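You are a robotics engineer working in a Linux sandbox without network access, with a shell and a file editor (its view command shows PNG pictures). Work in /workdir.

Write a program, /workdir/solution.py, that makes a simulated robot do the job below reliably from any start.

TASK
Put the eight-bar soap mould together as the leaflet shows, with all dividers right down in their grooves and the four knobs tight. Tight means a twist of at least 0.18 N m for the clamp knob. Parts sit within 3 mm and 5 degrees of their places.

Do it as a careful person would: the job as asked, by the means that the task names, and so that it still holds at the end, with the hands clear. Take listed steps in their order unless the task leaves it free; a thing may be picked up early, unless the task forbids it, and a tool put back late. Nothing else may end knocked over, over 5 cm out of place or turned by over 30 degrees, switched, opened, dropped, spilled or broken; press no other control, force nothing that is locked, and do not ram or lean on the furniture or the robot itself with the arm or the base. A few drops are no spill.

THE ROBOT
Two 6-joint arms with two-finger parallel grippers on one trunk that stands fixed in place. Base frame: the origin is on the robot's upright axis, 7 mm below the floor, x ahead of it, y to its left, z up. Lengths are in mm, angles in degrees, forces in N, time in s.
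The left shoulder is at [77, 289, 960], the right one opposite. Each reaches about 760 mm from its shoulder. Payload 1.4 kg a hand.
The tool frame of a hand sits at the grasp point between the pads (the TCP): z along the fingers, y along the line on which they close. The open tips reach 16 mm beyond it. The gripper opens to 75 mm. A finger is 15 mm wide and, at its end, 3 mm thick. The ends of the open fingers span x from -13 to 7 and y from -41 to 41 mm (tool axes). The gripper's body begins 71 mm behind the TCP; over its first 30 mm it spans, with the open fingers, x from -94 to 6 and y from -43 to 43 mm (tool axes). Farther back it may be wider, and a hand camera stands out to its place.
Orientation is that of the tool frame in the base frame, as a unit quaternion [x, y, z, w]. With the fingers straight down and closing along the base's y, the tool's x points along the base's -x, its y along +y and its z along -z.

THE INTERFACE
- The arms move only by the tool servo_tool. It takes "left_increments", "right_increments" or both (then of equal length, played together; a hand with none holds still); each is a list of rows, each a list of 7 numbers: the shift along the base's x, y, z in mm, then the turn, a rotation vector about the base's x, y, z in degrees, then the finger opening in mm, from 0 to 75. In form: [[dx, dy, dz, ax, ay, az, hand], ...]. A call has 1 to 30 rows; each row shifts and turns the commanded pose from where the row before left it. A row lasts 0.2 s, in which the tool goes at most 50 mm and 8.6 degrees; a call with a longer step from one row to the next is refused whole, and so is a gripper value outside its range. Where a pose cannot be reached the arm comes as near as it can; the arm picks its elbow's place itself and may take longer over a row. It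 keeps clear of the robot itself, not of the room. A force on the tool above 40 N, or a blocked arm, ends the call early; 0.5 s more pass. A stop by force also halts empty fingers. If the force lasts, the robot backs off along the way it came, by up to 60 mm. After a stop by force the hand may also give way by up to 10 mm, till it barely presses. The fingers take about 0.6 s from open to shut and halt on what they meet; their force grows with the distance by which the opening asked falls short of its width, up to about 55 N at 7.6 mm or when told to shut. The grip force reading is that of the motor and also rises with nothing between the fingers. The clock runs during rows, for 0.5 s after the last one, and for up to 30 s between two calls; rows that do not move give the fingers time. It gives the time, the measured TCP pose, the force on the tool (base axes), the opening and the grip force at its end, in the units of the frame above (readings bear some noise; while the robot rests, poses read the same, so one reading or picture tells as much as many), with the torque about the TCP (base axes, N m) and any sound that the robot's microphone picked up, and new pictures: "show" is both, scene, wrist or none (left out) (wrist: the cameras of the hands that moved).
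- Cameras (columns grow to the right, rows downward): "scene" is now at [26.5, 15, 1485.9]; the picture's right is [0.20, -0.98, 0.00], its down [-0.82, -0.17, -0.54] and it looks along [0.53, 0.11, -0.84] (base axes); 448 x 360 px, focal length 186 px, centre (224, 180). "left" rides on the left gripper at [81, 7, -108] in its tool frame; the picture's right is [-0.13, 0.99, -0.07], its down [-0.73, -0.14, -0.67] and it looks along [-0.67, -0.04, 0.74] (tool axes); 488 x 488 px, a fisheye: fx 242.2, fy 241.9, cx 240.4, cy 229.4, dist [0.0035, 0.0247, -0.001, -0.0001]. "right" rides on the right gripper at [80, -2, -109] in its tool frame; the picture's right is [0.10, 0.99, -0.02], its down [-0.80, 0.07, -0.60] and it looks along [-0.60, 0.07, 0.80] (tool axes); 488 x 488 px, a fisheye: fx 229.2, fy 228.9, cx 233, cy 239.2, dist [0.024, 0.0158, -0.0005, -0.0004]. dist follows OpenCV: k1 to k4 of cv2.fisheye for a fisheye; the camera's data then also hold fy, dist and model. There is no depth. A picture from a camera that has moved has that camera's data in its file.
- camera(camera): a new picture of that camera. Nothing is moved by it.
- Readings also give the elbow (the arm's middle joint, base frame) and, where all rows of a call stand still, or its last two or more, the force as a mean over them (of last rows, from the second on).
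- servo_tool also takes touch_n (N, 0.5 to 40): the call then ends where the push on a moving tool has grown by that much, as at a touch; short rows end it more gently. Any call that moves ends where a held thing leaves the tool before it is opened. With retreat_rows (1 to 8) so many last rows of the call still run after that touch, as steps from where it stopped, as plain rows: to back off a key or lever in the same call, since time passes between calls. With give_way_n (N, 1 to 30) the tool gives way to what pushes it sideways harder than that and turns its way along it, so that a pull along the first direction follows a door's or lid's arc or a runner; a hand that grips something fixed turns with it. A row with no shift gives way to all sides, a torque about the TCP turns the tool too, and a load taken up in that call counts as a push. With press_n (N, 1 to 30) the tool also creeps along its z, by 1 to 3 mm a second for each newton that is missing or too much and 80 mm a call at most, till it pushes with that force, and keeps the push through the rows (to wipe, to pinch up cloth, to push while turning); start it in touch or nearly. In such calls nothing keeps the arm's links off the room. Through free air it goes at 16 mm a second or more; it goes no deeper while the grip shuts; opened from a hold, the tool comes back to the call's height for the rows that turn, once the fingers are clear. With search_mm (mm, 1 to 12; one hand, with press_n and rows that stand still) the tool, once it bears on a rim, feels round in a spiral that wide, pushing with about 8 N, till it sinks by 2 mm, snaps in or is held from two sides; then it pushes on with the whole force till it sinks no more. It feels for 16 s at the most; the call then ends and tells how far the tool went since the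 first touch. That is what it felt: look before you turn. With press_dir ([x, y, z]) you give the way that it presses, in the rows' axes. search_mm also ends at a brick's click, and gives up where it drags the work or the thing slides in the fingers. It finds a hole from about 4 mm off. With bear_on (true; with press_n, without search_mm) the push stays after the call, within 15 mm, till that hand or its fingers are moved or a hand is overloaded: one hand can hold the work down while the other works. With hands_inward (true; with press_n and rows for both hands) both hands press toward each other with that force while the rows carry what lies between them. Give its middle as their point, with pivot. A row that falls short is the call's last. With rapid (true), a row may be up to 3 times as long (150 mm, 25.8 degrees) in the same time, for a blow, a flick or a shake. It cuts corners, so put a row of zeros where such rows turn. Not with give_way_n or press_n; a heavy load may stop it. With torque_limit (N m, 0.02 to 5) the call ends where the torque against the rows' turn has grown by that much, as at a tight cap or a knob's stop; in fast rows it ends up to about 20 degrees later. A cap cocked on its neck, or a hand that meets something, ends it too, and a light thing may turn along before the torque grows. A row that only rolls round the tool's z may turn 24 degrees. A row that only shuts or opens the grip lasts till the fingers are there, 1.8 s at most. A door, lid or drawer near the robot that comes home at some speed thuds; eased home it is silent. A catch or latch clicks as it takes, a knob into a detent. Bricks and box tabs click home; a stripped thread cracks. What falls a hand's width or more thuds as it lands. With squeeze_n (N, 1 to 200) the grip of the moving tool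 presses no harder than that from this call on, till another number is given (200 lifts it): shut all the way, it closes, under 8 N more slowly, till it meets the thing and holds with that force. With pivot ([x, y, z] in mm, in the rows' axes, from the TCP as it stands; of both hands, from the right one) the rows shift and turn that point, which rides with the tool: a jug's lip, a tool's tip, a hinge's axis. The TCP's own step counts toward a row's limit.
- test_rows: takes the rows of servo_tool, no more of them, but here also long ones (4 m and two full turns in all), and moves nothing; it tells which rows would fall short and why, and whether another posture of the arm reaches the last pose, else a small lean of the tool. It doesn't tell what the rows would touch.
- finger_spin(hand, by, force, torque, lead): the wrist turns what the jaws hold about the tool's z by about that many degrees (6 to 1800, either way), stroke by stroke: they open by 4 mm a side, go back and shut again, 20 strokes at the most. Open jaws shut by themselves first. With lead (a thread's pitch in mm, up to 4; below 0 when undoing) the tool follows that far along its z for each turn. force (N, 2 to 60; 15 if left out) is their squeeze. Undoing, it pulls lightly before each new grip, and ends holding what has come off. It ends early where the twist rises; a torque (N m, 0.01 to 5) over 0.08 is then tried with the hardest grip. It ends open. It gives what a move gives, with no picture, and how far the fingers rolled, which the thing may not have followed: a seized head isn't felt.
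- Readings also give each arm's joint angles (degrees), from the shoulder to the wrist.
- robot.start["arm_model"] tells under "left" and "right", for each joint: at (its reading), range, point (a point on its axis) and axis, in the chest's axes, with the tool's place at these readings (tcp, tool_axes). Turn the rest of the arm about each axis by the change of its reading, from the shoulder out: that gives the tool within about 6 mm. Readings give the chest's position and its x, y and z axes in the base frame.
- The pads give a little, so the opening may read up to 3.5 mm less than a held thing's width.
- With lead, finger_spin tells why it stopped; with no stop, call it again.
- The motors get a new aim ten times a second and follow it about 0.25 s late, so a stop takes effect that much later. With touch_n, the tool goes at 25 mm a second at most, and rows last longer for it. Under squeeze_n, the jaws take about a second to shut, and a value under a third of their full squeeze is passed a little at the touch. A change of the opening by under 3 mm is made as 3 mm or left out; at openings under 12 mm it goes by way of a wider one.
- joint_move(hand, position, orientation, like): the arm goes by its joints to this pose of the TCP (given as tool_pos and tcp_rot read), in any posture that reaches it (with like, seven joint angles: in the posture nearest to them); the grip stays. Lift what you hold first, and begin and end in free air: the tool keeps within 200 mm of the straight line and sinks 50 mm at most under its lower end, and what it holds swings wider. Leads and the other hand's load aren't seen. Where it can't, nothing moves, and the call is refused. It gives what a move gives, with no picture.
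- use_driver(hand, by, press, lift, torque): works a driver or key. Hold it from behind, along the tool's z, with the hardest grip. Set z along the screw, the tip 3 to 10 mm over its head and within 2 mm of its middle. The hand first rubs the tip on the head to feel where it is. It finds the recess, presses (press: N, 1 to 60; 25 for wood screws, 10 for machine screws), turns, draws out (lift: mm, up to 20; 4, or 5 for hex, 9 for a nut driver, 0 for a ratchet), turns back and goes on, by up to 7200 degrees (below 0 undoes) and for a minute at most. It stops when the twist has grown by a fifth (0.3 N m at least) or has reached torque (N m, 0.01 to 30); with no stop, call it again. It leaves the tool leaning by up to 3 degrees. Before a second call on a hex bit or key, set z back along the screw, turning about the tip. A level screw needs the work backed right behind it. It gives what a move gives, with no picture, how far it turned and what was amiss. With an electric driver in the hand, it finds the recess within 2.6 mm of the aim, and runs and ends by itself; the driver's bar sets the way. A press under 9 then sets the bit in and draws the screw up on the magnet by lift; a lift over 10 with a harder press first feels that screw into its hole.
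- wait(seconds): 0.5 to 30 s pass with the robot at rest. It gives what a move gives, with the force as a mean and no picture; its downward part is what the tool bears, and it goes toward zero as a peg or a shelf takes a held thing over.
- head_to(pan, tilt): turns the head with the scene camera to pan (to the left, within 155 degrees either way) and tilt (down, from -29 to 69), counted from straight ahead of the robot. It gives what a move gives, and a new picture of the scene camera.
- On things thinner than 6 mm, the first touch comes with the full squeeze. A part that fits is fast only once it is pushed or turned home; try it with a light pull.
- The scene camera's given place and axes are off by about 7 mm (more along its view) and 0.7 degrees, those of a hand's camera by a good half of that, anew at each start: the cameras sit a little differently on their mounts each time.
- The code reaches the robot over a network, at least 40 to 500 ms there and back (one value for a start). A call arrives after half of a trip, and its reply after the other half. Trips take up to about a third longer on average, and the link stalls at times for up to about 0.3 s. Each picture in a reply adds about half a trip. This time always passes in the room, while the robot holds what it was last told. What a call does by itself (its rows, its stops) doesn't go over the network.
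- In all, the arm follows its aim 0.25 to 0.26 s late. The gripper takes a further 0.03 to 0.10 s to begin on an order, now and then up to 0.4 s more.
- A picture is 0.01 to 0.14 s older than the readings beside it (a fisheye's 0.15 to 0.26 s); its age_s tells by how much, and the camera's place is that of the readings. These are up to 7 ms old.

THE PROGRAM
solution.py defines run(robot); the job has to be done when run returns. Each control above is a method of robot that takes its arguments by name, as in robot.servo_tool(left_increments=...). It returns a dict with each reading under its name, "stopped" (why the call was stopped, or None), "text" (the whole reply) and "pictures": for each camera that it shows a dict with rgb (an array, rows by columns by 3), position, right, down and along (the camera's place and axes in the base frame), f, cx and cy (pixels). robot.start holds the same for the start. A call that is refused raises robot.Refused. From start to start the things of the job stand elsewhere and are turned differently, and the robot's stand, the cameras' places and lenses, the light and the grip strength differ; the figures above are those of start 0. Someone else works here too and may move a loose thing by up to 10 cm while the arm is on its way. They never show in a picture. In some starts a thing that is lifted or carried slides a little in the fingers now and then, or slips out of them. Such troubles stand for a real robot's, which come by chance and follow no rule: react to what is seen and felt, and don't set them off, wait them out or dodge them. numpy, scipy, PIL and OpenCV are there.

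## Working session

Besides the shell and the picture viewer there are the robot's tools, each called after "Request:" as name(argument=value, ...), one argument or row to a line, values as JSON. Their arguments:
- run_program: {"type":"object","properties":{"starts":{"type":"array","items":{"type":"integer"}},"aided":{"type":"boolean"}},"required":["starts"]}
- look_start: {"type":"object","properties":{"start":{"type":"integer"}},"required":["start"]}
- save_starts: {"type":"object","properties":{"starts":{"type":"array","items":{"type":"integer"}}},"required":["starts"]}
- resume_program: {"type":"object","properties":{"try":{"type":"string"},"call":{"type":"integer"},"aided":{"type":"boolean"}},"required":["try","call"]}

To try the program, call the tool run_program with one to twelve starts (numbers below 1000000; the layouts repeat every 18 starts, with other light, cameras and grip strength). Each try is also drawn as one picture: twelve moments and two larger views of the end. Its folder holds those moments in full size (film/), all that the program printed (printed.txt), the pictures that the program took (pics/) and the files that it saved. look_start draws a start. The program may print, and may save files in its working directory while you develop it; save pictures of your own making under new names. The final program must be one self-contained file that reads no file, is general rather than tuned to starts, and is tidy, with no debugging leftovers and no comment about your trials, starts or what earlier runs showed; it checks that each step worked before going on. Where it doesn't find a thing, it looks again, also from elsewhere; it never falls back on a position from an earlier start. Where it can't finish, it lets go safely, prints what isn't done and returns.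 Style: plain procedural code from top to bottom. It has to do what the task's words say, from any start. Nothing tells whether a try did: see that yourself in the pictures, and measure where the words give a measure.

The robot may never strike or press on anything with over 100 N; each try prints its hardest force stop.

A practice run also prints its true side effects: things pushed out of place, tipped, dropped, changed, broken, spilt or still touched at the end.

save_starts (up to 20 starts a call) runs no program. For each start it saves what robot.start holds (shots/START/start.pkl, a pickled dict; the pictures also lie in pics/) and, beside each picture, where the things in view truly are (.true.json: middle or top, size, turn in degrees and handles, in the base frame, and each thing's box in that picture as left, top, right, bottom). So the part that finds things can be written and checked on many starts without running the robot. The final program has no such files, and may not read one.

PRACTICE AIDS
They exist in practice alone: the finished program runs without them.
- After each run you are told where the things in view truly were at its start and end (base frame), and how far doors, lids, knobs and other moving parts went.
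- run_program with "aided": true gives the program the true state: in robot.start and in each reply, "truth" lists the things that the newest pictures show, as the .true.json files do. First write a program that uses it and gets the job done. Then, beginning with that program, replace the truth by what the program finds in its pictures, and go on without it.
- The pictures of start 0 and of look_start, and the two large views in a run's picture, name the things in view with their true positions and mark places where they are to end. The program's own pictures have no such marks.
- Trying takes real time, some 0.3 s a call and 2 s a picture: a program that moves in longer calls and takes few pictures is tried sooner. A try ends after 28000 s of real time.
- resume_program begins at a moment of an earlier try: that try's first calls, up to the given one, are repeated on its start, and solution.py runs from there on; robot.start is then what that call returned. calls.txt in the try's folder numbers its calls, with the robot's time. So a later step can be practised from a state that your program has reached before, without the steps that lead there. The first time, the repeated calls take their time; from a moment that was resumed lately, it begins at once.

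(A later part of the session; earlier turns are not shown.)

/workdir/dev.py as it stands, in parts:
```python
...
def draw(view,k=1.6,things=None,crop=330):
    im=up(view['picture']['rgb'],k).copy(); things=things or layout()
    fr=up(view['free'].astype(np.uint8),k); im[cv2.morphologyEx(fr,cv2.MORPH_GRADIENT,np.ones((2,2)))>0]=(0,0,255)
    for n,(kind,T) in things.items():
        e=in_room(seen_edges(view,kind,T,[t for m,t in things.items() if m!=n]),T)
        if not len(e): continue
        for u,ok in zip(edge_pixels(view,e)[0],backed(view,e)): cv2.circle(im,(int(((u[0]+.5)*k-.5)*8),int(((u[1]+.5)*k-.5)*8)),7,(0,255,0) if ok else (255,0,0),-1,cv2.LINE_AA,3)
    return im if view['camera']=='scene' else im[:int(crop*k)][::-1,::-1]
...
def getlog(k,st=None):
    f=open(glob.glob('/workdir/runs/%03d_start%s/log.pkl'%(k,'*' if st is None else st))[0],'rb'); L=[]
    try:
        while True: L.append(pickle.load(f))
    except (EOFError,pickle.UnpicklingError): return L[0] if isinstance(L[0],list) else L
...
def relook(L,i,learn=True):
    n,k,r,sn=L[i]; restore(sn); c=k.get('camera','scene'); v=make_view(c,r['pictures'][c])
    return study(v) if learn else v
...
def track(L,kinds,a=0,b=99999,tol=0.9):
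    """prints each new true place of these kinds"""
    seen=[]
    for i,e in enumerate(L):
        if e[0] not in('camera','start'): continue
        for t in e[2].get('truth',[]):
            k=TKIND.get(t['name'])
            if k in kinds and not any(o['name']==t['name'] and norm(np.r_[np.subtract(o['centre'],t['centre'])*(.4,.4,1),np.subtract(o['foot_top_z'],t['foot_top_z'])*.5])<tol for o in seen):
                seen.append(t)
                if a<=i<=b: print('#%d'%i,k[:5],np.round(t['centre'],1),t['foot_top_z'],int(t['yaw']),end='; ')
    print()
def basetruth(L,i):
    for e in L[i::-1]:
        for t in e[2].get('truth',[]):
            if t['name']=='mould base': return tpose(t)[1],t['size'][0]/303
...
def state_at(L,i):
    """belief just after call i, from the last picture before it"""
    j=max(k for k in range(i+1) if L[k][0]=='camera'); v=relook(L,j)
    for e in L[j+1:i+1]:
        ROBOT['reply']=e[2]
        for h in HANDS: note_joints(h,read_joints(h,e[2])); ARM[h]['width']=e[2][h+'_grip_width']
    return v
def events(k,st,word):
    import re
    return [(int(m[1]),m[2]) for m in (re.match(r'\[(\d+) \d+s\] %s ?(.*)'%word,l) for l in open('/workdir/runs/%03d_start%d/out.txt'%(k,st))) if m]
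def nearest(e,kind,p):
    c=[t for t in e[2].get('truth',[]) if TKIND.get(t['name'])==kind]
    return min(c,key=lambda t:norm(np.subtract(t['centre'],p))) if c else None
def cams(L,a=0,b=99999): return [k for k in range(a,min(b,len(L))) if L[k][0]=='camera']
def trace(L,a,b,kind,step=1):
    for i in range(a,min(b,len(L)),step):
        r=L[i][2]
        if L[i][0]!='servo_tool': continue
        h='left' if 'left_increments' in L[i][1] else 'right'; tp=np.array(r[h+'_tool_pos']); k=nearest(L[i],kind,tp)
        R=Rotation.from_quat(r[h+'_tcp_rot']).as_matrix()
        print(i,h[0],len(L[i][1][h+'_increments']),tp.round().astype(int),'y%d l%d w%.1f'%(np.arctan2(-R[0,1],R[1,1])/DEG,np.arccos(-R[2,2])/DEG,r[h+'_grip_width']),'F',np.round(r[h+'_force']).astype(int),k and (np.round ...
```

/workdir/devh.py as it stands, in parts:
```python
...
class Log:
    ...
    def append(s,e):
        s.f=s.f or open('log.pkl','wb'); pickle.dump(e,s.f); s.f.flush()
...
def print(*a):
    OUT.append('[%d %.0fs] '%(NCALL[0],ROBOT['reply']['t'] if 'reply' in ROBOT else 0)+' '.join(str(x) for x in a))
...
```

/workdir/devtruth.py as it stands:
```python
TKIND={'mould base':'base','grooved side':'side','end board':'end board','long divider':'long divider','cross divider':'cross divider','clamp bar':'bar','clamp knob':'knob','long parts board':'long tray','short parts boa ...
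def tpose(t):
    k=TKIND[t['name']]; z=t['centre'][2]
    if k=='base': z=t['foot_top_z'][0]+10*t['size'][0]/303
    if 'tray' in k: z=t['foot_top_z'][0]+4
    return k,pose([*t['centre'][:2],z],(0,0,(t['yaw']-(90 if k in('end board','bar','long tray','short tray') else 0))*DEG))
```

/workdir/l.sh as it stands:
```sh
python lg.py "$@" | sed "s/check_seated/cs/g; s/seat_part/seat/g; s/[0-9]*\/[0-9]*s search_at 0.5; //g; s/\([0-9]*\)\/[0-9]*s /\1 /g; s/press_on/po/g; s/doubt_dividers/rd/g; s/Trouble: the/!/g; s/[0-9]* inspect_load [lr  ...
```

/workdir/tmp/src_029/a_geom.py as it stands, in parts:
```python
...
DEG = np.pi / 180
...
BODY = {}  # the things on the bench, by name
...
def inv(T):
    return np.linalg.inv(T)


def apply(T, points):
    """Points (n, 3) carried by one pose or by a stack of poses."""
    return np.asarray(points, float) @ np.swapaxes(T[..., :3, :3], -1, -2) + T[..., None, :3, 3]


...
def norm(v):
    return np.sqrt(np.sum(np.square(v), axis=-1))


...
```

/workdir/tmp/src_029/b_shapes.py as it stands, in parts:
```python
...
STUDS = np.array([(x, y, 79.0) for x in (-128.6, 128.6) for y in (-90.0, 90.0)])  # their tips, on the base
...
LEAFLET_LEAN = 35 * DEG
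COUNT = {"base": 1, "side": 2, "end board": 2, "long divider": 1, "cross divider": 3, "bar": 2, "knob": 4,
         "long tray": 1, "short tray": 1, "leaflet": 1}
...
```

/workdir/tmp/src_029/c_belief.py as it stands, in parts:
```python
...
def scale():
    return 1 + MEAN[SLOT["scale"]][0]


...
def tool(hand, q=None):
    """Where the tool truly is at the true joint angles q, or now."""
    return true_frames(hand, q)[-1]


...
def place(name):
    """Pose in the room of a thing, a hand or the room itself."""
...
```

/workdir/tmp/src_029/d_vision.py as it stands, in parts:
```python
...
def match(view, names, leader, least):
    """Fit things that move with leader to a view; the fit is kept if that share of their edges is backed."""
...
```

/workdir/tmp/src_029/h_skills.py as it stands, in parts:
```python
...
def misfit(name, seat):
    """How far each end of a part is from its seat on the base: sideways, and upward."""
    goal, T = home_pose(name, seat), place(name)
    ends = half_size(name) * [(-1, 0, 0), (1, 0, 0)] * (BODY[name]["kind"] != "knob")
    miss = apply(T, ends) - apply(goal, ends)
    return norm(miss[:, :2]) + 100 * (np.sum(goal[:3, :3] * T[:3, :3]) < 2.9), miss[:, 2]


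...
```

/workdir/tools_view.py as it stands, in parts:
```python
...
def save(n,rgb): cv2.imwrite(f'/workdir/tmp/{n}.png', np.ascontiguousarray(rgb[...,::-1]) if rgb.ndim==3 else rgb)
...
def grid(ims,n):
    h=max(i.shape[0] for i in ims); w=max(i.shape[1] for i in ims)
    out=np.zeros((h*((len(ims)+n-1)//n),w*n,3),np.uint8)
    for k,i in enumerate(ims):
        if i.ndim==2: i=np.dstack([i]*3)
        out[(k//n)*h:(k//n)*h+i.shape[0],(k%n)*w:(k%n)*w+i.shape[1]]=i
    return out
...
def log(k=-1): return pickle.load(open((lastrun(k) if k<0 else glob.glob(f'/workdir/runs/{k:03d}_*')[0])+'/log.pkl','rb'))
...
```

```bash
cd /workdir && cat src/e_motion.py
```

```text
# ---------------------------------------------------------------- keeping clear

def solids(without=()):
    """Boxes to keep clear of: the pose that leads into each one's axes, and its two corners."""
    found = [(np.eye(4), np.array([(-2000, -2000, 0), (2000, 2000, bench() if "base" in BODY else 800)])),
             (np.eye(4), np.array([(-300, -405, 825), (158, 405, 925)])),
             (np.eye(4), np.array([(-300, -75, 0), (85, 75, 1600)]))]
    for kind, T in layout(without).values():
        extra = np.array([[-12], [12]]) * (kind == "leaflet")
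        found += [(inv(T), box * scale() + extra) for box in SHAPE[kind]["solids"]]
    return found


def clearance(middles, radii, boxes, most=40.0):
    """Least gap between the boxes and each set of balls (..., n, 3), counted up to most."""
    points = middles.reshape(-1, 3)
    radii = np.broadcast_to(radii, middles.shape[:-1]).ravel()
    gaps, floor = np.full(len(points), most), points[:, 2] - radii - most
    for back, (low, high) in boxes:
        rise = back[:3, 2]
        near = np.flatnonzero(floor < np.maximum(rise * low, rise * high).sum() - rise @ back[:3, 3])
        beyond = np.abs(apply(back, points[near]) - (low + high) / 2) - (high - low) / 2
        inside = np.minimum(np.maximum(np.maximum(beyond[:, 0], beyond[:, 1]), beyond[:, 2]), 0)
        beyond = np.maximum(beyond, 0)
        gaps[near] = np.minimum(gaps[near], np.sqrt(np.einsum("ij,ij->i", beyond, beyond)) + inside - radii[near])
    return gaps.reshape(middles.shape[:-1]).min(-1)


def ball_gap(middles, radii, other_middles, other_radii):
    """Least gap between each set of balls (..., n, 3) and one other set."""
    square = (np.sum(middles ** 2, -1)[..., None] + np.sum(other_middles ** 2, -1) - 2 * middles @ other_middles.T)
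    return ((np.sqrt(np.abs(square)) - other_radii).min(-1) - radii).min(-1)


def thing_balls(name):
    """Middles, in its own axes, and radii of balls that fill a thing."""
    half = half_size(name)
    radius = min(half.min(), 6.0)
    rows = [np.linspace(radius - h, h - radius, 1 + int(np.ceil((h - radius) / 4))) for h in half]
    middles = np.array(list(itertools.product(*rows)))
    return middles, np.full(len(middles), radius)


def load_of(hand):
    return next((name for name, body in BODY.items() if body["parent"] == hand), None)


def path_clearance(hand, path):
    """Least gap of an arm and its load to all else, in each posture."""
    middles, radii = arm_balls(hand, path, max(ARM[hand]["width"], ARM[hand]["opening"]))
    middles, radii = np.delete(middles, np.s_[-13:-10], -2), np.delete(radii, np.s_[-13:-10])
    load = load_of(hand)
    if load:
        carried, carried_radii = thing_balls(load)
        middles = np.concatenate([middles, apply(tool(hand, path) @ inv(tool(hand)) @ place(load), carried)], -2)
        radii = np.r_[radii, carried_radii]
    return np.minimum(clearance(middles, radii, solids([load])), ball_gap(middles, radii, *arm_balls(OTHER[hand])) - 10)


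# ---------------------------------------------------------------- moving
# The joints stick: each one trails its command by a lag that is learnt for both directions and added to it.

FIRST_LAG = np.array([[-0.35, -1.4, -0.7, -0.7, -0.6, -0.5], [0.35, 0.8, 0.7, 0.7, 0.6, 0.5]]) * DEG
STIFFNESS = np.array([80, 80, 80, 11, 11, 11.0])  # N m a radian


def read_joints(hand, reply):
    return inverse(hand, pose(reply[f"{hand}_tool_pos"], Rotation.from_quat(reply[f"{hand}_tcp_rot"]).as_rotvec()))[0]


def wake(robot):
    ROBOT.update(robot=robot, reply=robot.start)
    for hand, arm in ARM.items():
        read_arm_build(hand, robot.start)
        q, width = read_joints(hand, robot.start), robot.start[f"{hand}_grip_width"]
        arm.update(read=q, command=q, sent=forward(hand, q), way=np.zeros(6), lag=FIRST_LAG.copy(),
                   droop=FIRST_LAG.mean(0), tweak=np.zeros(6), width=width, opening=min(width, 75.0),
                   mount=inv(forward(hand, q)) @ picture_pose(robot.start["pictures"][hand]))


def order(control, **arguments):
    """Call one of the robot's controls and take in its readings."""
    reply = ROBOT["reply"] = getattr(ROBOT["robot"], control)(**arguments)
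    for hand in HANDS:
        note_joints(hand, read_joints(hand, reply))
        ARM[hand]["width"] = reply[f"{hand}_grip_width"]
    return reply


def send(hand, commands, openings=(), **options):
    """Run through joint commands, one a row, the first ones with these openings. Tells whether all of them ran."""
    arm, rows, poses = ARM[hand], [], [ARM[hand]["sent"]]
    units, pace = np.array([1, 1, 1, DEG, DEG, DEG]), 3 if options.get("rapid") else 1
    for command, opening in itertools.zip_longest(commands, openings, fillvalue=arm["opening"]):
        step = gap(poses[-1], forward(hand, command)) / units
        parts = 1 + int(max(norm(step[:3]) / 48, norm(step[3:]) / 8.4) / pace)
        step = np.round(step / parts, 1)
        for _ in range(parts):
            rows.append([*map(float, step), float(opening)])
            poses.append(nudge(poses[-1], step * units))
    for first in range(0, len(rows), 30):
        idle = ARM[OTHER[hand]]["read"]
        reply = order("servo_tool", **{f"{hand}_increments": rows[first:first + 30]}, **options)
        if reply["stopped"]:  # a stop also sets the other arm's command to where that arm is
            ARM[OTHER[hand]].update(sent=forward(OTHER[hand], idle), command=idle)
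        sent, done = where_it_ended(hand, reply, poses[first:first + 31])
        arm.update(sent=sent, command=inverse(hand, sent)[0])
        if load_of(hand) and not still_holds(hand):
            raise Trouble(f"the {load_of(hand)} slipped out of the fingers")
        if not done:
            return False
    arm["command"] = commands[-1]
    return True


def where_it_ended(hand, reply, poses):
    """The commanded pose after a call that was to go through these poses, and whether it ran to its end."""
    short = re.search(r"out of reach.*row (\d+):.*short by ([\d.]+) mm and ([\d.]+) deg", reply["text"])
    if short and not reply["stopped"]:
        before, after = poses[int(short[1]) - 1:][:2]
        step = gap(after, before)
        share = (float(short[2]) + float(short[3])) / (norm(step[:3]) + norm(step[3:]) / DEG + 1e-6)
        return nudge(after, step * min(share, 1)), False
    if reply["stopped"] or "out of reach" in reply["text"]:
        return forward(hand, ARM[hand]["read"]), False
    return poses[-1], True


def still_holds(hand):
    return ARM[hand]["width"] > 0.4 * ARM[hand]["held width"]


def bend_for(hand, q, force):
    """By how much the commands must lead the joints for the tool to push with that force."""
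    frames = arm_frames(hand, q)
    points, axes = joint_lines(hand, frames)
    return np.cross(axes, frames[-1][..., None, :3, 3] - points) @ np.asarray(force, float) / 1000 / STIFFNESS


def follow(hand, path, extra=0.0, **options):
    """Go through true joint angles, one set a row, and come to rest. extra is added to the commands."""
    arm = ARM[hand]
    last, way = joints(hand), arm["way"]
    lead = np.clip(arm["command"] - arm["read"], *arm["lag"])
    commands = []
    for q in path:
        moving, rising = np.abs(q - last) > 0.12 * DEG, q > last
        moving |= (q - last) * way > 0
        way = np.where(moving, np.where(rising, 1, -1), way)
        lead = np.where(moving, np.where(rising, arm["lag"][1], arm["lag"][0]), lead)
        last = np.where(moving, q, last)
        commands.append(last - joint_error(hand, last - MEAN[SLOT[hand, "offset"]], way) + lead)
    commands = np.array(commands) + extra
    return send(hand, [*commands, commands[-1]], **options)


def tremble(hand, path, sizes, extra=0.0):
    """Go through true joint angles with a tremor, of these sizes against the lag, that keeps the joints free."""
    arm = ARM[hand]
    swing = np.diff(FIRST_LAG, axis=0)[0] / 2 * [RNG.choice((-1, 1)), 1, -1, 1, RNG.choice((-1, 1)), 1]
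    middle = path - joint_error(hand, path - MEAN[SLOT[hand, "offset"]], 0) + arm["droop"] + arm["tweak"] + extra
    done = send(hand, [*(middle + np.outer(sizes * (-1.0) ** np.arange(len(path)), swing)), middle[-1]])
    arm["way"] = np.zeros(6)
    slot = SLOT[hand, "wobble"]
    COV[slot, slot] += np.diag(0.25 * MEAN[SLOT[hand, "play"]] ** 2)
    return done


def ease_to(hand, T):
    """Bring the tool to a pose close by with a fading tremor, and learn from what is left."""
    arm, q = ARM[hand], postures(hand, [T])
    if tremble(hand, np.repeat(q, 10, 0), np.linspace(1.8, 0.4, 10)):
        arm["tweak"] = np.clip(arm["tweak"] + 0.45 * np.clip(q[0] - joints(hand), -DEG, DEG), -0.7 * DEG, 0.7 * DEG)
        arm["droop"] = np.clip(arm["droop"] + 0.15 * arm["tweak"], *(1.5 * FIRST_LAG))
        arm["tweak"] *= 0.85


def learn_lag(hand, step):
    """After a free move that ended with this step of the joints."""
    arm = ARM[hand]
    for joint in np.flatnonzero(np.abs(step) > 0.4 * DEG):
        side = int(step[joint] > 0)
        miss = arm["command"][joint] - arm["read"][joint] - arm["lag"][side, joint]
        arm["lag"][side, joint] += 0.3 * np.clip(miss, -0.5 * DEG, 0.5 * DEG)


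def eased(rows):
    """Shares of the way for a move that would take so many rows at full speed, with a soft start and stop."""
    speeds = np.ones(int(rows) + 3)
    speeds[:2] *= (0.25, 0.7)
    speeds[-3:] *= (0.75, 0.4, 0.12)
    return np.cumsum(speeds) / speeds.sum()


def postures(hand, poses):
    """Joint angles for tool poses, kept within the joints' limits."""
    limits = ARM[hand]["limits"] + MEAN[SLOT[hand, "offset"]][:, None]
    q = reach(hand, np.array(poses))[0]
    q += np.outer(np.maximum(limits[2, 0] + 3 * DEG - q[:, 2], 0), (0, -0.49, 1, -0.51, 0, 0))
    within = np.clip(q, limits[:, 0] + 1.3 * DEG, limits[:, 1] - 1.3 * DEG)
    if np.abs(within - q).max() > 5 * DEG or norm((tool(hand, within) - poses)[:, :3, 3]).max() > 15:
        raise Trouble("the arm does not reach that far")
    return within


def glide(hand, T, speed=15.0, free=True):
    """Move the tool along a straight line, by speed mm a row."""
    start = tool(hand)
    step = gap(start, T)
    shares = eased(max(norm(step[:3]), 200 * norm(step[3:])) / speed)
    path = postures(hand, [nudge(start, step * share) for share in shares])
    done = follow(hand, path)
    if done and free:
        learn_lag(hand, path[-1] - path[-3])
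    return done


def lift(hand, height, speed=12.0):
    """Go straight up by height, or as far as the arm can."""
    start = tool(hand)
    heights = np.linspace(0, height, 12)[1:]
    within = np.cumprod(reach(hand, np.array([shift(z=h) @ start for h in heights]))[1] > -DEG).sum()
    return glide(hand, shift(z=heights[max(within - 1, 0)]) @ start, speed)


def sweep(hand, a, b):
    """Rows that a move by the joints takes at full speed."""
    poses = forward(hand, np.linspace(a, b, 5))
    steps = np.array([gap(*pair) for pair in zip(poses, poses[1:])])
    return 4 * max(norm(steps[:, :3]).max() / 42, norm(steps[:, 3:]).max() / (7.8 * DEG))


def route(hand, goal):
    """Postures by which the arm gets to goal with the best gap to everything."""
    start = joints(hand)
    limits = ARM[hand]["limits"] + MEAN[SLOT[hand, "offset"]][:, None]
    ends = path_clearance(hand, np.array([start, goal]))
    rise = np.array([0, -1, 0.3, 0.3, 0, 0]) * DEG
    detours = [[]] + [via for k in (6, 12, 20, 30)
                      for via in ([(start + goal) / 2 + k * rise], [start + k * rise, goal + k * rise])]
    detours += [[end + RNG.uniform(0, 35) * rise + RNG.normal(size=6) * 15 * DEG for end in (start, goal)]
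                for _ in range(40)]
    best = (-np.inf, None)
    for detour in detours:
        stops = [start, *(np.clip(q, limits[:, 0] + 4 * DEG, limits[:, 1] - 4 * DEG) for q in detour), goal]
        path = np.vstack([np.linspace(a, b, 3 + int(3 * sweep(hand, a, b))) for a, b in zip(stops, stops[1:])])
        wanted = np.minimum(22, np.minimum(ends[0] + 60 * norm(path - start), ends[1] + 60 * norm(path - goal)) - 2)
        spare = (path_clearance(hand, path) - wanted).min()
        if spare > best[0]:
            best = (spare, stops)
        if spare >= 0:
            break
    if best[0] < -12:
        raise Trouble("there is no clear way for the arm")
    return best[1]


def travel(hand, goal):
    """Go by the joints to a posture, round whatever is in the way."""
    stops = route(hand, goal)
    ARM[hand]["tweak"] = np.zeros(6)
    for a, b in zip(stops, stops[1:]):
        if not follow(hand, a + np.outer(eased(sweep(hand, a, b)), b - a)):
            raise Trouble("the arm was stopped on its way")


def park(hand, aside=0.0):
    goal = reach(hand, hand_pose((245, 470 * SIGN[hand], 990), 30 * DEG * SIGN[hand], 10 * DEG))[0]
    goal[0] += aside * SIGN[hand]
    if np.abs(goal - joints(hand)).max() > 8 * DEG:
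        travel(hand, goal)


def trim(hand, T, within, span=15.0, tries=3):
    """Correct the tool till points span mm ahead and behind are level with T's to within so many mm."""
    probes = [(-span, 0, 20), (span, 0, 20)]
    for attempt in range(tries + 1):
        miss = norm((apply(tool(hand), probes) - apply(T, probes)) * [1, 1, 0.4]).max()
        if miss < within or attempt == tries:
            return miss
        ease_to(hand, T)


def set_fingers(hand, opening, **options):
    ARM[hand]["opening"] = float(np.clip(opening, 0, 75))
    send(hand, [ARM[hand]["command"]] * 2, **options)


def close_gently(hand, width):
    """Shut the fingers in small steps on something that wide, so that they do not knock it."""
    openings = np.arange(width - 2.9, ARM[hand]["width"] - 3.2, 3.2)[::-1]
    openings = openings[openings > 3.2]
    ARM[hand]["opening"] = 0.0
    send(hand, [ARM[hand]["command"]] * (len(openings) + 3), openings, squeeze_n=200)


def relax(hand):
    """Stop pushing."""
    follow(hand, [joints(hand)])


def back_off(hand):
    """Get a hand clear of whatever it is close to: upward, back along its fingers or by raising the arm."""
    relax(hand)
    if path_clearance(hand, joints(hand)[None])[0] > 20:
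        return
    if not load_of(hand):
        set_fingers(hand, ARM[hand]["width"] + 12, squeeze_n=200)
    start, shares = tool(hand), eased(7)
    ways = [(-5, joints(hand) + np.outer(shares, (0, -8, 0, 0, 0, 0)) * DEG)]
    for merit, way in ((8, UP), (0, unit(UP - start[:3, 2])), (0, -start[:3, 2])):
        with contextlib.suppress(Trouble):
            ways.append((merit, postures(hand, [pose(60 * share * way) @ start for share in shares])))
    follow(hand, max(ways, key=lambda way: way[0] + path_clearance(hand, way[1]).mean())[1])


def snapshot_of(camera):
    return make_view(camera, ROBOT["robot"].camera(camera=camera)["pictures"][camera])


def look(camera):
    """Take a picture and learn from it."""
    return study(snapshot_of(camera))
```

```bash
cd /workdir && ./l.sh 028 141 560 1800 | cut -c1-4500; cat > t141.py <<'EOF'
from dev import *
L=getlog(28,141)
track(L,['knob'],780,1300,1.5)
EOF
python t141.py | cut -c1-4000
```

```text
; 560 rd 1.0; 560 take K1 l; 570 seat l K1; i576 dab_on l K1 3.0; .578 start_thread l K1; 583 tighten K1; 648 rd 1.0; 648 cs X1; 649 po X1 -0.2 12.0; 660 po X1 0.2 18.0; 671 cs X2; 672 po X2 -0.2 12.0; 680 take K3 l; 690 seat l K3; i695 dab_on l K3 3.0; .697 start_thread l K3; 702 tighten K3; 766 rd 1.0; 766 cs X1; 769 po X1 -0.1 12.0; 777 po X1 0.1 18.0; 787 take K4 l; 798 seat l K4; i804 dab_on l K4 3.0; .806 start_thread l K4; 811 tighten K4; 871 rd 1.0; 871 cs X3; 876 po X3 -0.2 12.0; 887 take K2 l; 896 seat l K2; i902 dab_on l K2 3.0; .905 start_thread l K2; 910 tighten K2; 918 ! fingers did not close on the knob; 922 tighten K2; 928 ! K2 is not in its seat; 930 search_for knob; 1101 take K2 r; 1103 ! Kis not where it was; 1105 search_for knob; 1194 !re is no way to get a Kto its seat; 1196 search_for knob; 1260 take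 K2 l; 1265 ! Kis not where it was; 1267 search_for knob; 1293 take K2 l; 1297 ! Kis not where it was; 1301 search_for knob; 1351 take K2 l; 1355 ! Kis not where it was; 1357 search_for knob; 1398 !re is no way to get a Kto its seat; 1400 search_for knob; 1432 take K2 l; 1435 ! arm does not reach that far; 1437 search_for knob; 1489 take K2 l; 1492 ! Kis not where it was; 1494 search_for knob; 1511 take K2 l; 1515 ! Kis not where it was; 1519 search_for knob; 1714 Trouble: no Kis to be seen; 1716 search_for knob; 1764 take K2 l; 1773 ! fingers did not close on the K2; 1777 Giving up: a Kcould not be put in; 1780 Not done: 1 x knob; 1780 real 5776 cpu 623
#798 knob [451. -68. 821.] [812.0, 830.0] -65; #800 knob [572. 311. 885.] [876.0, 894.0] -8; #803 knob [572. 312. 846.] [837.0, 855.0] -8; #813 knob [572. 311. 835.] [826.0, 844.0] -47; #835 knob [571. 312. 833.] [824.0, 841.0] 144; #853 knob [571. 312. 830.] [822.0, 839.0] -26; #896 knob [ 441. -144.  821.] [812.0, 830.0] 139; #898 knob [588. 144. 886.] [876.0, 895.0] -173; #901 knob [587. 144. 848.] [839.0, 857.0] -174; #912 knob [601. 152. 835.] [817.0, 853.0] 103; #917 knob [685. 173. 757.] [748.0, 766.0] 111; 
```

```bash
cd /workdir && cat > t141.py <<'EOF'
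from dev import *
L=getlog(28,141)
trace(L,899,920,'knob')
print(cams(L,896,930))
B,s=basetruth(L,901); print(apply(B,STUDS*s).round(1))
ims=[]
for i in cams(L,899,920):
    v=relook(L,i)
    print(i,v['camera'],place('knob 2')[:3,3].round(1),v['backing'].get('knob 2'),misfit('knob 2',BODY['knob 2']['seat']))
    ims.append(draw(v,1.3))
save('a',grid(ims[:6],3))
EOF
python t141.py | cut -c1-300
```

```text
899 l 8 [587 138 860] y-38 l32 w27.5 F [-3  1 -1] ([585, 144, 848], -173, 2)
900 l 11 [589 140 862] y-38 l32 w27.5 F [ 3 -1  0] ([587, 144, 848], -174, 2)
902 l 11 [591 139 860] y-38 l32 w27.5 F [ 4 -1 -1] ([589, 144, 846], -174, 1)
903 l 30 [588 141 856] y-38 l31 w27.5 F [3 0 2] ([586, 146, 842], -174, 2)
904 l 17 [592 139 852] y-38 l33 w27.5 F [-5  1  0] ([590, 142, 839], -174, 0)
905 l 9 [593 139 854] y-38 l34 w27.5 F [-2  1 -1] ([591, 142, 840], -174, 1)
906 l 6 [594 140 855] y-70 l34 w27.5 F [-9  2 -1] ([593, 143, 842], 154, 1)
907 l 2 [594 141 855] y-70 l34 w27.5 F [-5  0  1] ([593, 143, 842], 154, 1)
908 l 2 [594 140 856] y-70 l34 w37.7 F [ 3 -1  1] ([601, 153, 835], 103, 89)
909 l 8 [593 143 907] y-69 l34 w37.7 F [5 0 1] ([601, 152, 835], 103, 90)
910 l 2 [593 142 906] y-69 l34 w74.5 F [0 0 0] ([601, 152, 835], 103, 90)
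911 l 11 [585 138 880] y-16 l31 w74.5 F [ 4 -1  0] ([601, 152, 835], 103, 90)
913 l 2 [586 137 881] y-16 l32 w42.5 F [ 1  0 -1] ([601, 152, 835], 103, 90)
914 l 8 [588 141 846] y-16 l32 w42.5 F [0 0 2] ([685, 173, 757], 111, 180)
915 l 2 [588 141 845] y-16 l32 w42.5 F [-1 -1  1] ([685, 173, 757], 111, 180)
916 l 7 [586 133 847] y47 l30 w42.5 F [-10   5  -1] ([685, 173, 757], 111, 180)
918 l 2 [586 133 845] y47 l31 w5.1 F [ 5 -3  3] ([685, 173, 757], 111, 180)
919 l 2 [586 133 845] y47 l31 w5.1 F [0 0 1] ([685, 173, 757], 111, 180)
[896, 898, 901, 912, 917, 924, 926, 928]
[[572.4 311.5 833.2]
 [590.4 140.2 833.2]
 [327.6 285.8 833.2]
 [345.6 114.5 833.2]]
901 left [588.2 154.6 842.9] (np.float64(0.5849056603773585), 53) (array([1.69, 1.69]), array([17.92, 17.92]))
912 left [589.6 154.  829.5] (np.float64(0.1728395061728395), 81) (array([0.07, 0.07]), array([4.53, 4.53]))
917 left [590.1 152.9 829.5] (np.float64(0.18604651162790697), 86) (array([0.08, 0.08]), array([4.55, 4.55]))
```

View /workdir/tmp/a.png

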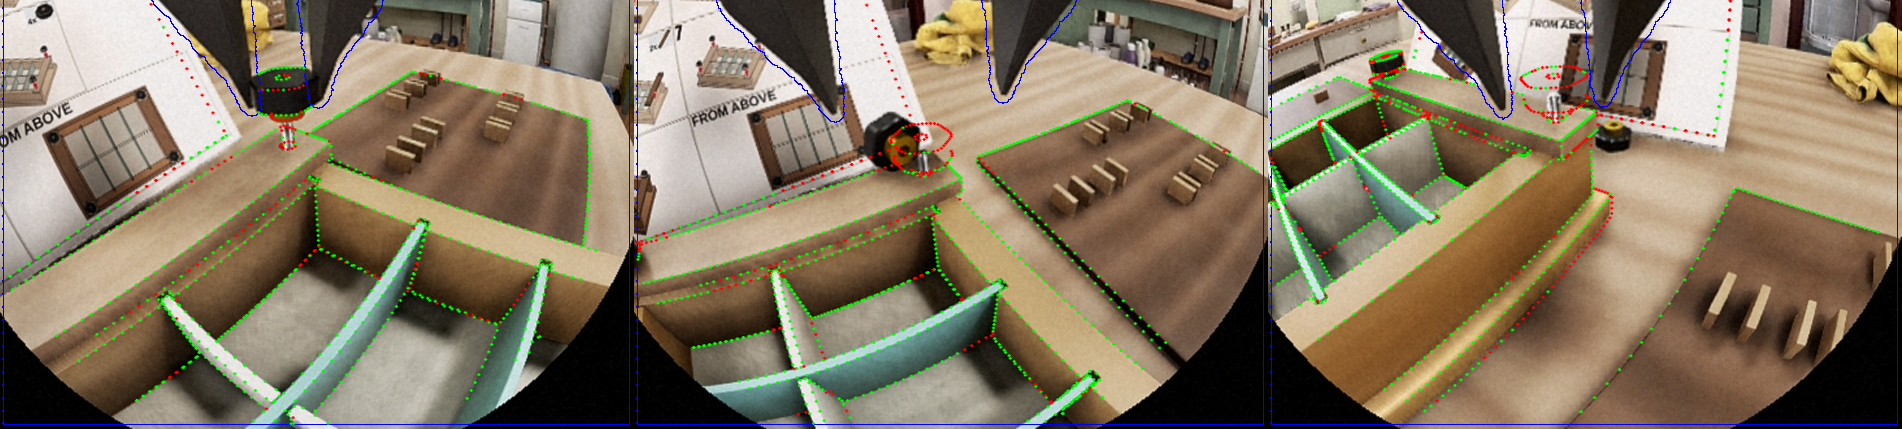

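```bash
cd /workdir && ls -d runs/02[0-9]_* | while read d; do [ -f $d/log.pkl ] && echo -n "$(basename $d) "; done; echo; cat > t_st.py <<'EOF'
from dev import *
import re
rows=[]
for d in sorted(glob.glob('runs/02[0-9]_start*/log.pkl')):
    m=re.match(r'runs/(\d+)_start(\d+)/',d)
    if not m: continue
    k,st=int(m[1]),int(m[2])
    if k<int(sys.argv[1]): continue
    ev=events(k,st,'start_thread')
    if not ev: continue
    L=getlog(k,st)
    if 'truth' not in L[0][2]: continue
    for i,s in ev:
        name='knob '+s.split()[-1]; h='left' if 'left' in s else 'right'
        B,sc=basetruth(L,i); tips=apply(B,STUDS*sc); tp=np.array(L[i][2][h+'_tool_pos']); tip=tips[norm(tips-tp).argmin()]
        o=[]
        for j in range(i-2,i+5):
            t=nearest(L[j],'knob',tp)
            if t is None: o.append('   -   '); continue
            dlt=np.array(t['centre'])-tip; o.append('%3.0f/%4.1f'%(norm(dlt[:2]),dlt[2]-9*sc))
        state_at(L,i); 
        seat=BODY[name]['seat']; b1=misfit(name,seat)[1][0]-14*scale()
        state_at(L,i+1); b2=misfit(name,seat)[1][0]-14*scale()
        R=Rotation.from_quat(L[i][2][h+'_tcp_rot']).as_matrix()
        print(k,st,i,h[0],'l%2d'%(np.arccos(-R[2,2])/DEG),' '.join(o),'| bel %.1f %.1f'%(b1,b2),len(L[i-1][1].get(h+'_increments',[])))
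EOF
python t_st.py 27 | cut -c1-200
```

```text
020_start40 020_start47 020_start48 020_start51 020_start56 020_start57 020_start60 020_start61 020_start63 020_start64 020_start70 020_start71 021_start106 021_start48 021_start49 021_start50 021_start54 021_start55 021_start58 021_start59 021_start62 021_start63 021_start70 021_start88 022_start49 022_start65 022_start66 022_start67 022_start69 022_start74 022_start75 022_start78 022_start79 022_start81 022_start82 022_start89 026_start107 026_start124 026_start213 026_start79 026_start86 026_start87 027_start104 027_start105 027_start123 027_start125 027_start142 027_start97 028_start102 028_start103 028_start104 028_start110 028_start122 028_start125 028_start140 028_start141 028_start143 028_start161 
27 104 560 r l 6   1/ 7.9   1/-6.1   1/-6.1   1/-6.1   1/-6.1   1/-6.1   1/-6.1 | bel -5.8 -5.4 30
27 104 1368 l l 7    -       -       -       -       -       -       -    | bel -7.9 -8.4 30
27 104 1515 r l20    -       -       -       -       -       -       -    | bel -5.8 -7.0 30
27 105 538 l l 3   1/ 8.2   1/-4.8   1/-3.8   2/-3.8   1/-2.8   1/-6.8   1/-6.8 | bel -5.9 -4.8 30
27 105 648 l l 2   2/ 0.2   1/-6.8   1/-6.8   1/-6.8   1/-6.8   1/-6.8   1/-6.8 | bel -6.9 -7.3 17
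27 105 739 l l27   3/ 5.2   1/-6.8   1/-6.8   1/-6.8   1/-6.8   1/-6.8   1/-6.8 | bel -7.4 -7.6 30
27 105 835 l l34   4/ 0.2   1/-6.8   1/-6.8   1/-6.8   1/-6.8   1/-6.8   1/-6.8 | bel -6.1 -7.3 17
27 123 557 l l 3   1/ 8.2   1/-4.8   1/-4.8   1/-6.8   1/-6.8   1/-6.8   1/-6.8 | bel -6.0 -7.6 30
27 123 653 l l 3   1/ 6.2   1/-6.8   1/-6.8   1/-6.8   1/-6.8   1/-6.8   1/-6.8 | bel -7.4 -8.1 30
27 123 742 l l25   2/ 6.2   1/-6.8   1/-6.8   1/-6.8   1/-6.8   1/-6.8   1/-6.8 | bel -7.2 -8.3 30
27 123 838 l l32   2/ 4.2   1/-6.8   1/-6.8   1/-6.8   1/-6.8   1/-6.8   1/-6.8 | bel -6.8 -7.4 30
27 125 548 l l 5   0/ 6.1   1/-6.9   1/-6.9   1/-6.9   1/-6.9   1/-6.9   1/-6.9 | bel -7.1 -7.0 30
27 125 649 l l28   2/ 7.1   1/-6.9   1/-6.9   1/-6.9   1/-6.9   1/-6.9   1/-6.9 | bel -7.1 -8.4 30
27 125 777 l l44   3/ 5.1   0/-6.9   0/-6.9   0/-6.9   0/-6.9   0/-6.9   0/-6.9 | bel -7.1 -7.3 30
27 142 566 r l 5   3/ 0.7   1/-7.3   1/-7.3   1/-7.3   1/-7.3   1/-7.3   1/-7.3 | bel -6.7 -6.2 17
27 142 676 l l30   1/-1.3   2/-7.3   2/-7.3   2/-8.3   2/-8.3   2/-8.3   2/-8.3 | bel -7.0 -7.5 17
27 142 764 r l36   6/ 0.7   2/-5.3   1/-6.3   1/-4.3   1/-7.3   1/-7.3   1/-7.3 | bel -6.9 -6.3 17
27 142 903 l l36   2/ 4.7   2/-7.3   1/-7.3   2/-7.3   2/-7.3   2/-7.3   2/-7.3 | bel -8.7 -6.6 30
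27 97 432 l l 3   1/ 8.8   0/-6.2   0/-6.2   0/-6.2   0/-6.2   0/-6.2   0/-6.2 | bel -7.2 -7.5 30
27 97 557 l l 4   1/ 5.8   1/-6.2   1/-6.2   1/-6.2   1/-6.2   1/-6.2   1/-6.2 | bel -6.1 -7.1 30
27 97 660 l l 4   1/ 6.8   1/-6.2   1/-6.2   1/-6.2   1/-6.2   0/-6.2   0/-6.2 | bel -6.1 -6.1 30
27 97 769 l l 7   3/ 7.8   0/-4.2   0/-4.2   0/-5.2   0/-5.2   0/-6.2   0/-6.2 | bel -6.2 -7.0 30
28 102 701 l l 5   1/-5.5   1/-5.5   1/-5.5   1/-5.5   1/-5.5   1/-5.5   1/-5.5 | bel -5.9 -5.9 17
28 102 832 l l 8   1/ 6.5   0/-5.5   0/-5.5   0/-5.5   0/-5.5   0/-5.5   0/-5.5 | bel -6.9 -7.4 30
28 102 954 l l 5   0/-4.5   1/-4.5   0/-4.5   1/-4.5   0/-5.5   0/-5.5   1/-5.5 | bel -5.3 -4.8 17
28 102 1075 r l32   5/ 0.5   1/-5.5   1/-5.5   1/-5.5   1/-5.5   1/-5.5   1/-5.5 | bel -7.0 -6.5 30
28 103 481 l l 2   2/ 8.8   1/-7.2   1/-7.2   1/-7.2   1/-7.2   1/-7.2   1/-7.2 | bel -7.6 -8.4 30
28 103 601 r l11   1/ 5.8   1/-7.2   1/-7.2   1/-7.2   1/-7.2   1/-7.2   1/-7.2 | bel -6.4 -6.0 30
28 103 687 l l 0   3/ 0.8   1/-7.2   1/-6.2   1/-7.2   1/-7.2   1/-7.2   1/-7.2 | bel -8.2 -8.6 17
28 103 773 l l 1   0/-2.2   0/-7.2   0/-6.2   0/-7.2   0/-7.2   0/-7.2   0/-7.2 | bel -7.3 -7.6 17
28 110 578 r l 3   1/ 4.5   1/-7.5   1/-7.5   1/-7.5   1/-7.5   1/-7.5   1/-7.5 | bel -8.6 -8.7 30
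28 110 677 r l 1   1/-6.5   1/-6.5   1/-6.5   0/-6.5   1/-6.5   0/-7.5   0/-7.5 | bel -5.3 -5.7 17
28 110 824 r l10   1/ 3.5   0/-7.5   0/-7.5   0/-7.5   0/-7.5   0/-7.5   0/-7.5 | bel -6.7 -7.4 30
28 110 970 r l32   1/-1.5   0/-7.5   0/-7.5   0/-7.5   0/-7.5   0/-7.5   0/-7.5 | bel -8.4 -8.7 17
28 122 675 r l 6   0/-6.1   0/-6.1   0/-6.1   0/-6.1   0/-6.1   0/-6.1   0/-6.1 | bel -6.0 -5.9 17
28 122 799 l l 7   0/ 5.9   0/-5.1   0/-4.1   0/-2.1   0/-2.1   1/-6.1   1/-6.1 | bel -5.2 -2.9 30
28 122 928 r l20   1/ 4.9   0/-6.1   0/-6.1   1/-7.1   1/-7.1   1/-7.1   1/-7.1 | bel -5.9 -6.7 30
28 122 1049 l l17   2/ 3.9   2/-6.1   2/-6.1   2/-6.1   2/-6.1   2/-6.1   2/-6.1 | bel -5.5 -6.5 30
28 125 644 l l 5   1/ 6.1   0/-6.9   0/-6.9   0/-6.9   0/-6.9   0/-6.9   0/-6.9 | bel -6.7 -7.3 30
28 125 744 l l27   1/ 5.1   1/-6.9   1/-6.9   1/-6.9   1/-6.9   1/-6.9   1/-6.9 | bel -7.9 -8.6 30
28 125 846 l l36   7/ 0.1   1/-6.9   1/-6.9   1/-6.9   1/-6.9   1/-6.9   1/-6.9 | bel -6.1 -7.0 30
28 125 1004 l l42   1/-3.9   0/-6.9   0/-6.9   0/-6.9   0/-6.9   0/-6.9   0/-6.9 | bel -7.8 -8.5 17
28 140 623 r l13   1/ 4.9   1/-6.1   1/-6.1   1/-6.1   1/-6.1   1/-6.1   1/-6.1 | bel -5.3 -5.3 30
28 140 722 l l 3   2/-5.1   2/-5.1   2/-5.1   2/-5.1   2/-5.1   1/-6.1   1/-6.1 | bel -5.5 -5.3 17
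28 140 833 r l21   1/-6.1   1/-6.1   1/-6.1   2/-6.1   2/-6.1   2/-6.1   2/-6.1 | bel -6.3 -5.9 17
28 140 932 l l26   1/ 5.9   1/-6.1   1/-6.1   1/-6.1   1/-6.1   1/-6.1   1/-6.1 | bel -6.8 -7.9 30
28 141 578 l l 4   0/ 7.2   1/-6.8   1/-6.8   1/-6.8   1/-6.8   1/-6.8   1/-6.8 | bel -6.9 -7.0 30
28 141 697 l l 2   2/ 6.2   1/-6.8   1/-6.8   1/-6.8   1/-6.8   1/-6.8   1/-6.8 | bel -6.4 -6.6 30
28 141 806 l l25   1/ 7.2   1/-6.8   1/-6.8   1/-6.8   1/-6.8   1/-6.8   1/-6.8 | bel -6.9 -6.9 30
28 141 905 l l34   7/ 0.2   2/-2.8   2/-1.8   4/ 0.2   4/ 0.2  17/-6.8  16/-6.8 | bel -4.4 -1.7 17
28 143 560 l l 5   1/ 3.1   2/-6.9   2/-6.9   2/-6.9   2/-6.9   2/-6.9   2/-6.9 | bel -6.1 -6.1 30
28 143 654 l l27   1/-5.9   1/-5.9   1/-4.9   2/-5.9   2/-5.9   2/-6.9   2/-6.9 | bel -4.4 -4.3 17
28 143 734 l l42   2/ 4.1   1/-6.9   1/-6.9   1/-6.9   1/-6.9   1/-6.9   1/-6.9 | bel -6.6 -7.3 30
28 143 867 l l41   2/-6.9   2/-6.9   2/-6.9   2/-6.9   2/-6.9   2/-6.9   2/-6.9 | bel -6.6 -6.7 17
28 161 542 l l 5   1/ 7.1   1/-6.9   1/-6.9   0/-6.9   0/-6.9   0/-6.9   0/-6.9 | bel -7.0 -7.1 30
28 161 640 l l25   2/ 7.1   2/-6.9   2/-6.9   2/-6.9   2/-6.9   2/-6.9   2/-6.9 | bel -8.1 -8.7 30
28 161 741 l l18   0/-6.9   0/-6.9   0/-6.9   0/-6.9   0/-6.9   0/-6.9   0/-6.9 | bel -5.2 -5.6 17
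28 161 830 l l42   7/ 0.1   2/-5.9   2/-3.9   2/-0.9   2/-0.9   2/-6.9   2/-6.9 | bel -5.1 -2.1 17
```

```bash
cd /workdir && cat > t_lean.py <<'EOF'
from dev import *
import re
for d in sorted(glob.glob('runs/02[0-9]_start*/log.pkl')):
    m=re.match(r'runs/(\d+)_start(\d+)/',d)
    if not m: continue
    k,st=int(m[1]),int(m[2])
    ev=[e for e in events(k,st,'take') if 'divider' in e[1] or 'end board' in e[1]]
    tr=events(k,st,'Trouble:')
    if not tr: continue
    L=getlog(k,st)
    if 'truth' not in L[0][2]: continue
    sh=events(k,st,'shut_on')
    for n,(i,s) in enumerate(ev):
        h='left' if 'left' in s else 'right'; name=s[:s.index(h)].strip(); kind=name.rstrip(' 123')
        end=min([j for j,_ in tr if j>=i]+[i+14])
        why=[w for j,w in tr if j==end]
        j=min([j for j,_ in sh if i<=j<=end]+[end]); j=min(j,len(L)-1)
        while L[j][0]!='servo_tool': j-=1
        r=L[j][2]; tp=np.array(r[h+'_tool_pos']); t=nearest(L[j],kind,tp)
        if t is None or t['tilt']<8 or t['tilt']>172: continue
        if why and 'not where' in why[0]: continue
        state_at(L,j)
        if name not in BODY: continue
        g=inv(place(name))@tool(h); T=tool(h)
        print(k,st,i,name[0]+name[-1],h[0],'tilt',t['tilt'],'z',t['foot_top_z'],'face' if abs(g[1,1])>.7 else 'edge','g',g[:3,3].round().astype(int),'tip',apply(g,[(1,0,16)])[0].round(1),'roll%d lean%d w%.0f'%(np.arcsin(T[2,1])/DEG,np.arcsin(T[2,0])/DEG,r[h+'_grip_width']),(why or ['OK'])[0][4:34])
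EOF
python t_lean.py 2>&1 | cut -c1-220
```

```text
20 70 505 c1 r tilt 53 z [744.0, 774.0] face g [-26  -2  15] tip [-18.7  -4.    0.7] roll43 lean-22 w20 
21 106 353 e1 l tilt 74 z [756.0, 832.0] edge g [-1 10  0] tip [-1.7 -6.3  0.3] roll-16 lean-16 w62 
21 49 177 e2 r tilt 92 z [739.0, 781.0] edge g [49 14  1] tip [46.  -2.   0.8] roll2 lean-4 w54 
21 58 317 c1 r tilt 53 z [743.0, 773.0] face g [14  0 15] tip [10.4 -0.2 -0.9] roll-2 lean8 w20 fingers did not close on the c
21 58 430 c1 r tilt 53 z [743.0, 773.0] face g [13 -1 14] tip [16.   4.  -0.3] roll-51 lean-9 w20 
21 70 388 c1 r tilt 67 z [750.0, 774.0] face g [15  1 17] tip [20.8  1.   1.5] roll1 lean-23 w7 fingers did not close on the c
21 70 638 c3 r tilt 67 z [750.0, 774.0] edge g [ 1 17  1] tip [4.  1.  1.3] roll-26 lean-13 w61 fingers did not close on the c
21 70 683 c3 r tilt 53 z [744.0, 774.0] face g [-13  -1  23] tip [-22.1   0.8  10. ] roll43 lean-26 w20 
22 67 371 c1 l tilt 53 z [739.0, 766.0] face g [11  0 15] tip [10.4  5.4 -0.2] roll-57 lean0 w20 
22 81 421 c3 l tilt 58 z [750.0, 777.0] face g [-13  -3  24] tip [-9.3  0.3  9. ] roll48 lean4 w20 
22 89 446 c3 r tilt 90 z [763.0, 766.0] edge g [-40  12   1] tip [-37.1  -4.    0.8] roll0 lean-13 w57 
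Traceback (most recent call last):
  File "/workdir/t_lean.py", line 7, in <module>
    ev=[e for e in events(k,st,'take') if 'divider' in e[1] or 'end board' in e[1]]
                   ~~~~~~^^^^^^^^^^^^^
  File "/workdir/dev.py", line 114, in events
    return [(int(m[1]),m[2]) for m in (re.match(r'\[(\d+) \d+s\] %s ?(.*)'%word,l) for l in open('/workdir/runs/%03d_start%d/out.txt'%(k,st))) if m]
                                                                                            ~~~~^^^^^^^^^^^^^^^^^^^^^^^^^^^^^^^^^^^^^^^^^^^^^
FileNotFoundError: [Errno 2] No such file or directory: '/workdir/runs/026_start107/out.txt'
```

```bash
cd /workdir && sed -i "s/    k,st=int(m\[1\]),int(m\[2\])/    k,st=int(m[1]),int(m[2])\n    if k<27: continue/; s/\['OK'\]/['    OK']/" t_lean.py && python t_lean.py 2>&1 | cut -c1-220
```

```text
28 102 400 c2 r tilt 58 z [757.0, 782.0] face g [24  0 15] tip [14.1  4.1  2.7] roll38 lean-30 w16 OK
28 102 477 c1 r tilt 58 z [757.0, 782.0] edge g [ -3 -18   1] tip [-6.8 -2.5  0.8] roll-31 lean-13 w48 fingers did not close on the c
28 102 498 c1 r tilt 58 z [757.0, 782.0] face g [52 -4 20] tip [44.1 -1.9  5.9] roll48 lean-22 w15 fingers did not get round the 
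28 102 517 c1 r tilt 58 z [757.0, 782.0] face g [56 -2 19] tip [47.7  0.4  5.3] roll48 lean-21 w20 fingers did not get round the 
28 102 536 c1 r tilt 58 z [757.0, 782.0] face g [57 -1 16] tip [47.3  1.5  3.4] roll48 lean-25 w20 OK
28 103 293 c2 l tilt 53 z [739.0, 766.0] face g [11  0 15] tip [12.5 -0.2 -1.5] roll-53 lean-4 w20 OK
28 103 351 c3 l tilt 43 z [739.0, 772.0] face g [-12   0  14] tip [-10.5   0.3  -2.1] roll43 lean0 w20 OK
28 104 395 c2 r tilt 58 z [744.0, 771.0] face g [30 -2 21] tip [20.1  0.2  8.3] roll47 lean-26 w16 fingers did not get round the 
28 104 414 c2 r tilt 58 z [744.0, 771.0] edge g [  1 -17   0] tip [ 1.6 -0.6 -0. ] roll-29 lean1 w52 fingers did not close on the c
28 104 435 c2 r tilt 58 z [744.0, 771.0] edge g [  1 -17   2] tip [-0.4 -1.2  2.1] roll-30 lean-5 w53 fingers did not close on the c
28 104 454 c2 r tilt 58 z [744.0, 771.0] edge g [  0 -19  -1] tip [-0.9 -3.1 -1.2] roll-29 lean-5 w53 fingers did not close on the c
28 104 474 c2 r tilt 58 z [744.0, 771.0] edge g [  0 -18   1] tip [-1.7 -1.9  0.5] roll-29 lean-6 w54 fingers did not close on the c
28 104 494 c2 r tilt 58 z [744.0, 771.0] edge g [ -1 -19   0] tip [-1.9 -2.8 -0.1] roll-30 lean-6 w52 fingers did not close on the c
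28 104 514 c2 r tilt 58 z [744.0, 771.0] edge g [ -1 -19   1] tip [-2.7 -2.9  0.8] roll-30 lean-6 w54 fingers did not close on the c
28 104 534 c2 r tilt 58 z [744.0, 771.0] edge g [ -3 -20   1] tip [-9.  -5.5  1.2] roll-32 lean-19 w52 fingers did not close on the c
28 104 569 c2 r tilt 58 z [744.0, 771.0] edge g [ -1 -20   1] tip [-5.  -4.5  0.6] roll-31 lean-12 w52 fingers did not close on the c
28 104 597 c2 r tilt 58 z [744.0, 771.0] edge g [ -1 -18   0] tip [-0.3 -2.2  0.4] roll-29 lean0 w52 fingers did not close on the c
28 104 626 c2 r tilt 58 z [744.0, 771.0] edge g [ 12 -19   1] tip [13.2 -3.5  0.8] roll-29 lean1 w52 fingers did not close on the c
28 104 645 c2 r tilt 58 z [744.0, 771.0] edge g [ -1 -21   0] tip [-6.6 -5.8  0.1] roll-32 lean-19 w52 fingers did not close on the c
28 104 673 c2 r tilt 58 z [744.0, 771.0] edge g [ 11 -21   0] tip [ 6.9 -5.1 -0.1] roll-32 lean-12 w54 fingers did not close on the c
28 122 436 c2 r tilt 58 z [744.0, 771.0] face g [34  1 19] tip [23.9  3.3  7. ] roll47 lean-26 w20 fingers did not get round the 
28 122 457 c2 r tilt 58 z [744.0, 771.0] edge g [ -1 -20   0] tip [-6.7 -5.3 -0.2] roll-32 lean-19 w52 fingers did not close on the c
28 122 478 c2 r tilt 58 z [744.0, 771.0] edge g [ -3 -20   0] tip [-10.6  -6.1   0.3] roll-32 lean-26 w51 fingers did not close on the c
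28 122 515 c2 r tilt 58 z [744.0, 771.0] face g [63  0 15] tip [53.4  2.6  2.4] roll47 lean-25 w20 OK
28 125 455 c1 r tilt 90 z [763.0, 766.0] edge g [-24  12   0] tip [-23.1  -3.8  -0.3] roll0 lean-7 w57 OK
28 140 359 c3 r tilt 50 z [744.0, 775.0] face g [-63   0  23] tip [-55.7   0.4   8.7] roll2 lean-31 w20 OK
28 140 416 c2 r tilt 58 z [744.0, 771.0] face g [56 -9 23] tip [50.3 -6.9  8.8] roll49 lean-17 w16 fingers did not get round the 
28 140 444 c2 r tilt 58 z [744.0, 771.0] edge g [ -2 -19   2] tip [-5.4 -3.7  1.9] roll-31 lean-13 w52 fingers did not close on the c
28 140 463 c2 r tilt 58 z [744.0, 771.0] face g [61 -1 18] tip [53.2  1.8  4. ] roll48 lean-20 w20 OK
```

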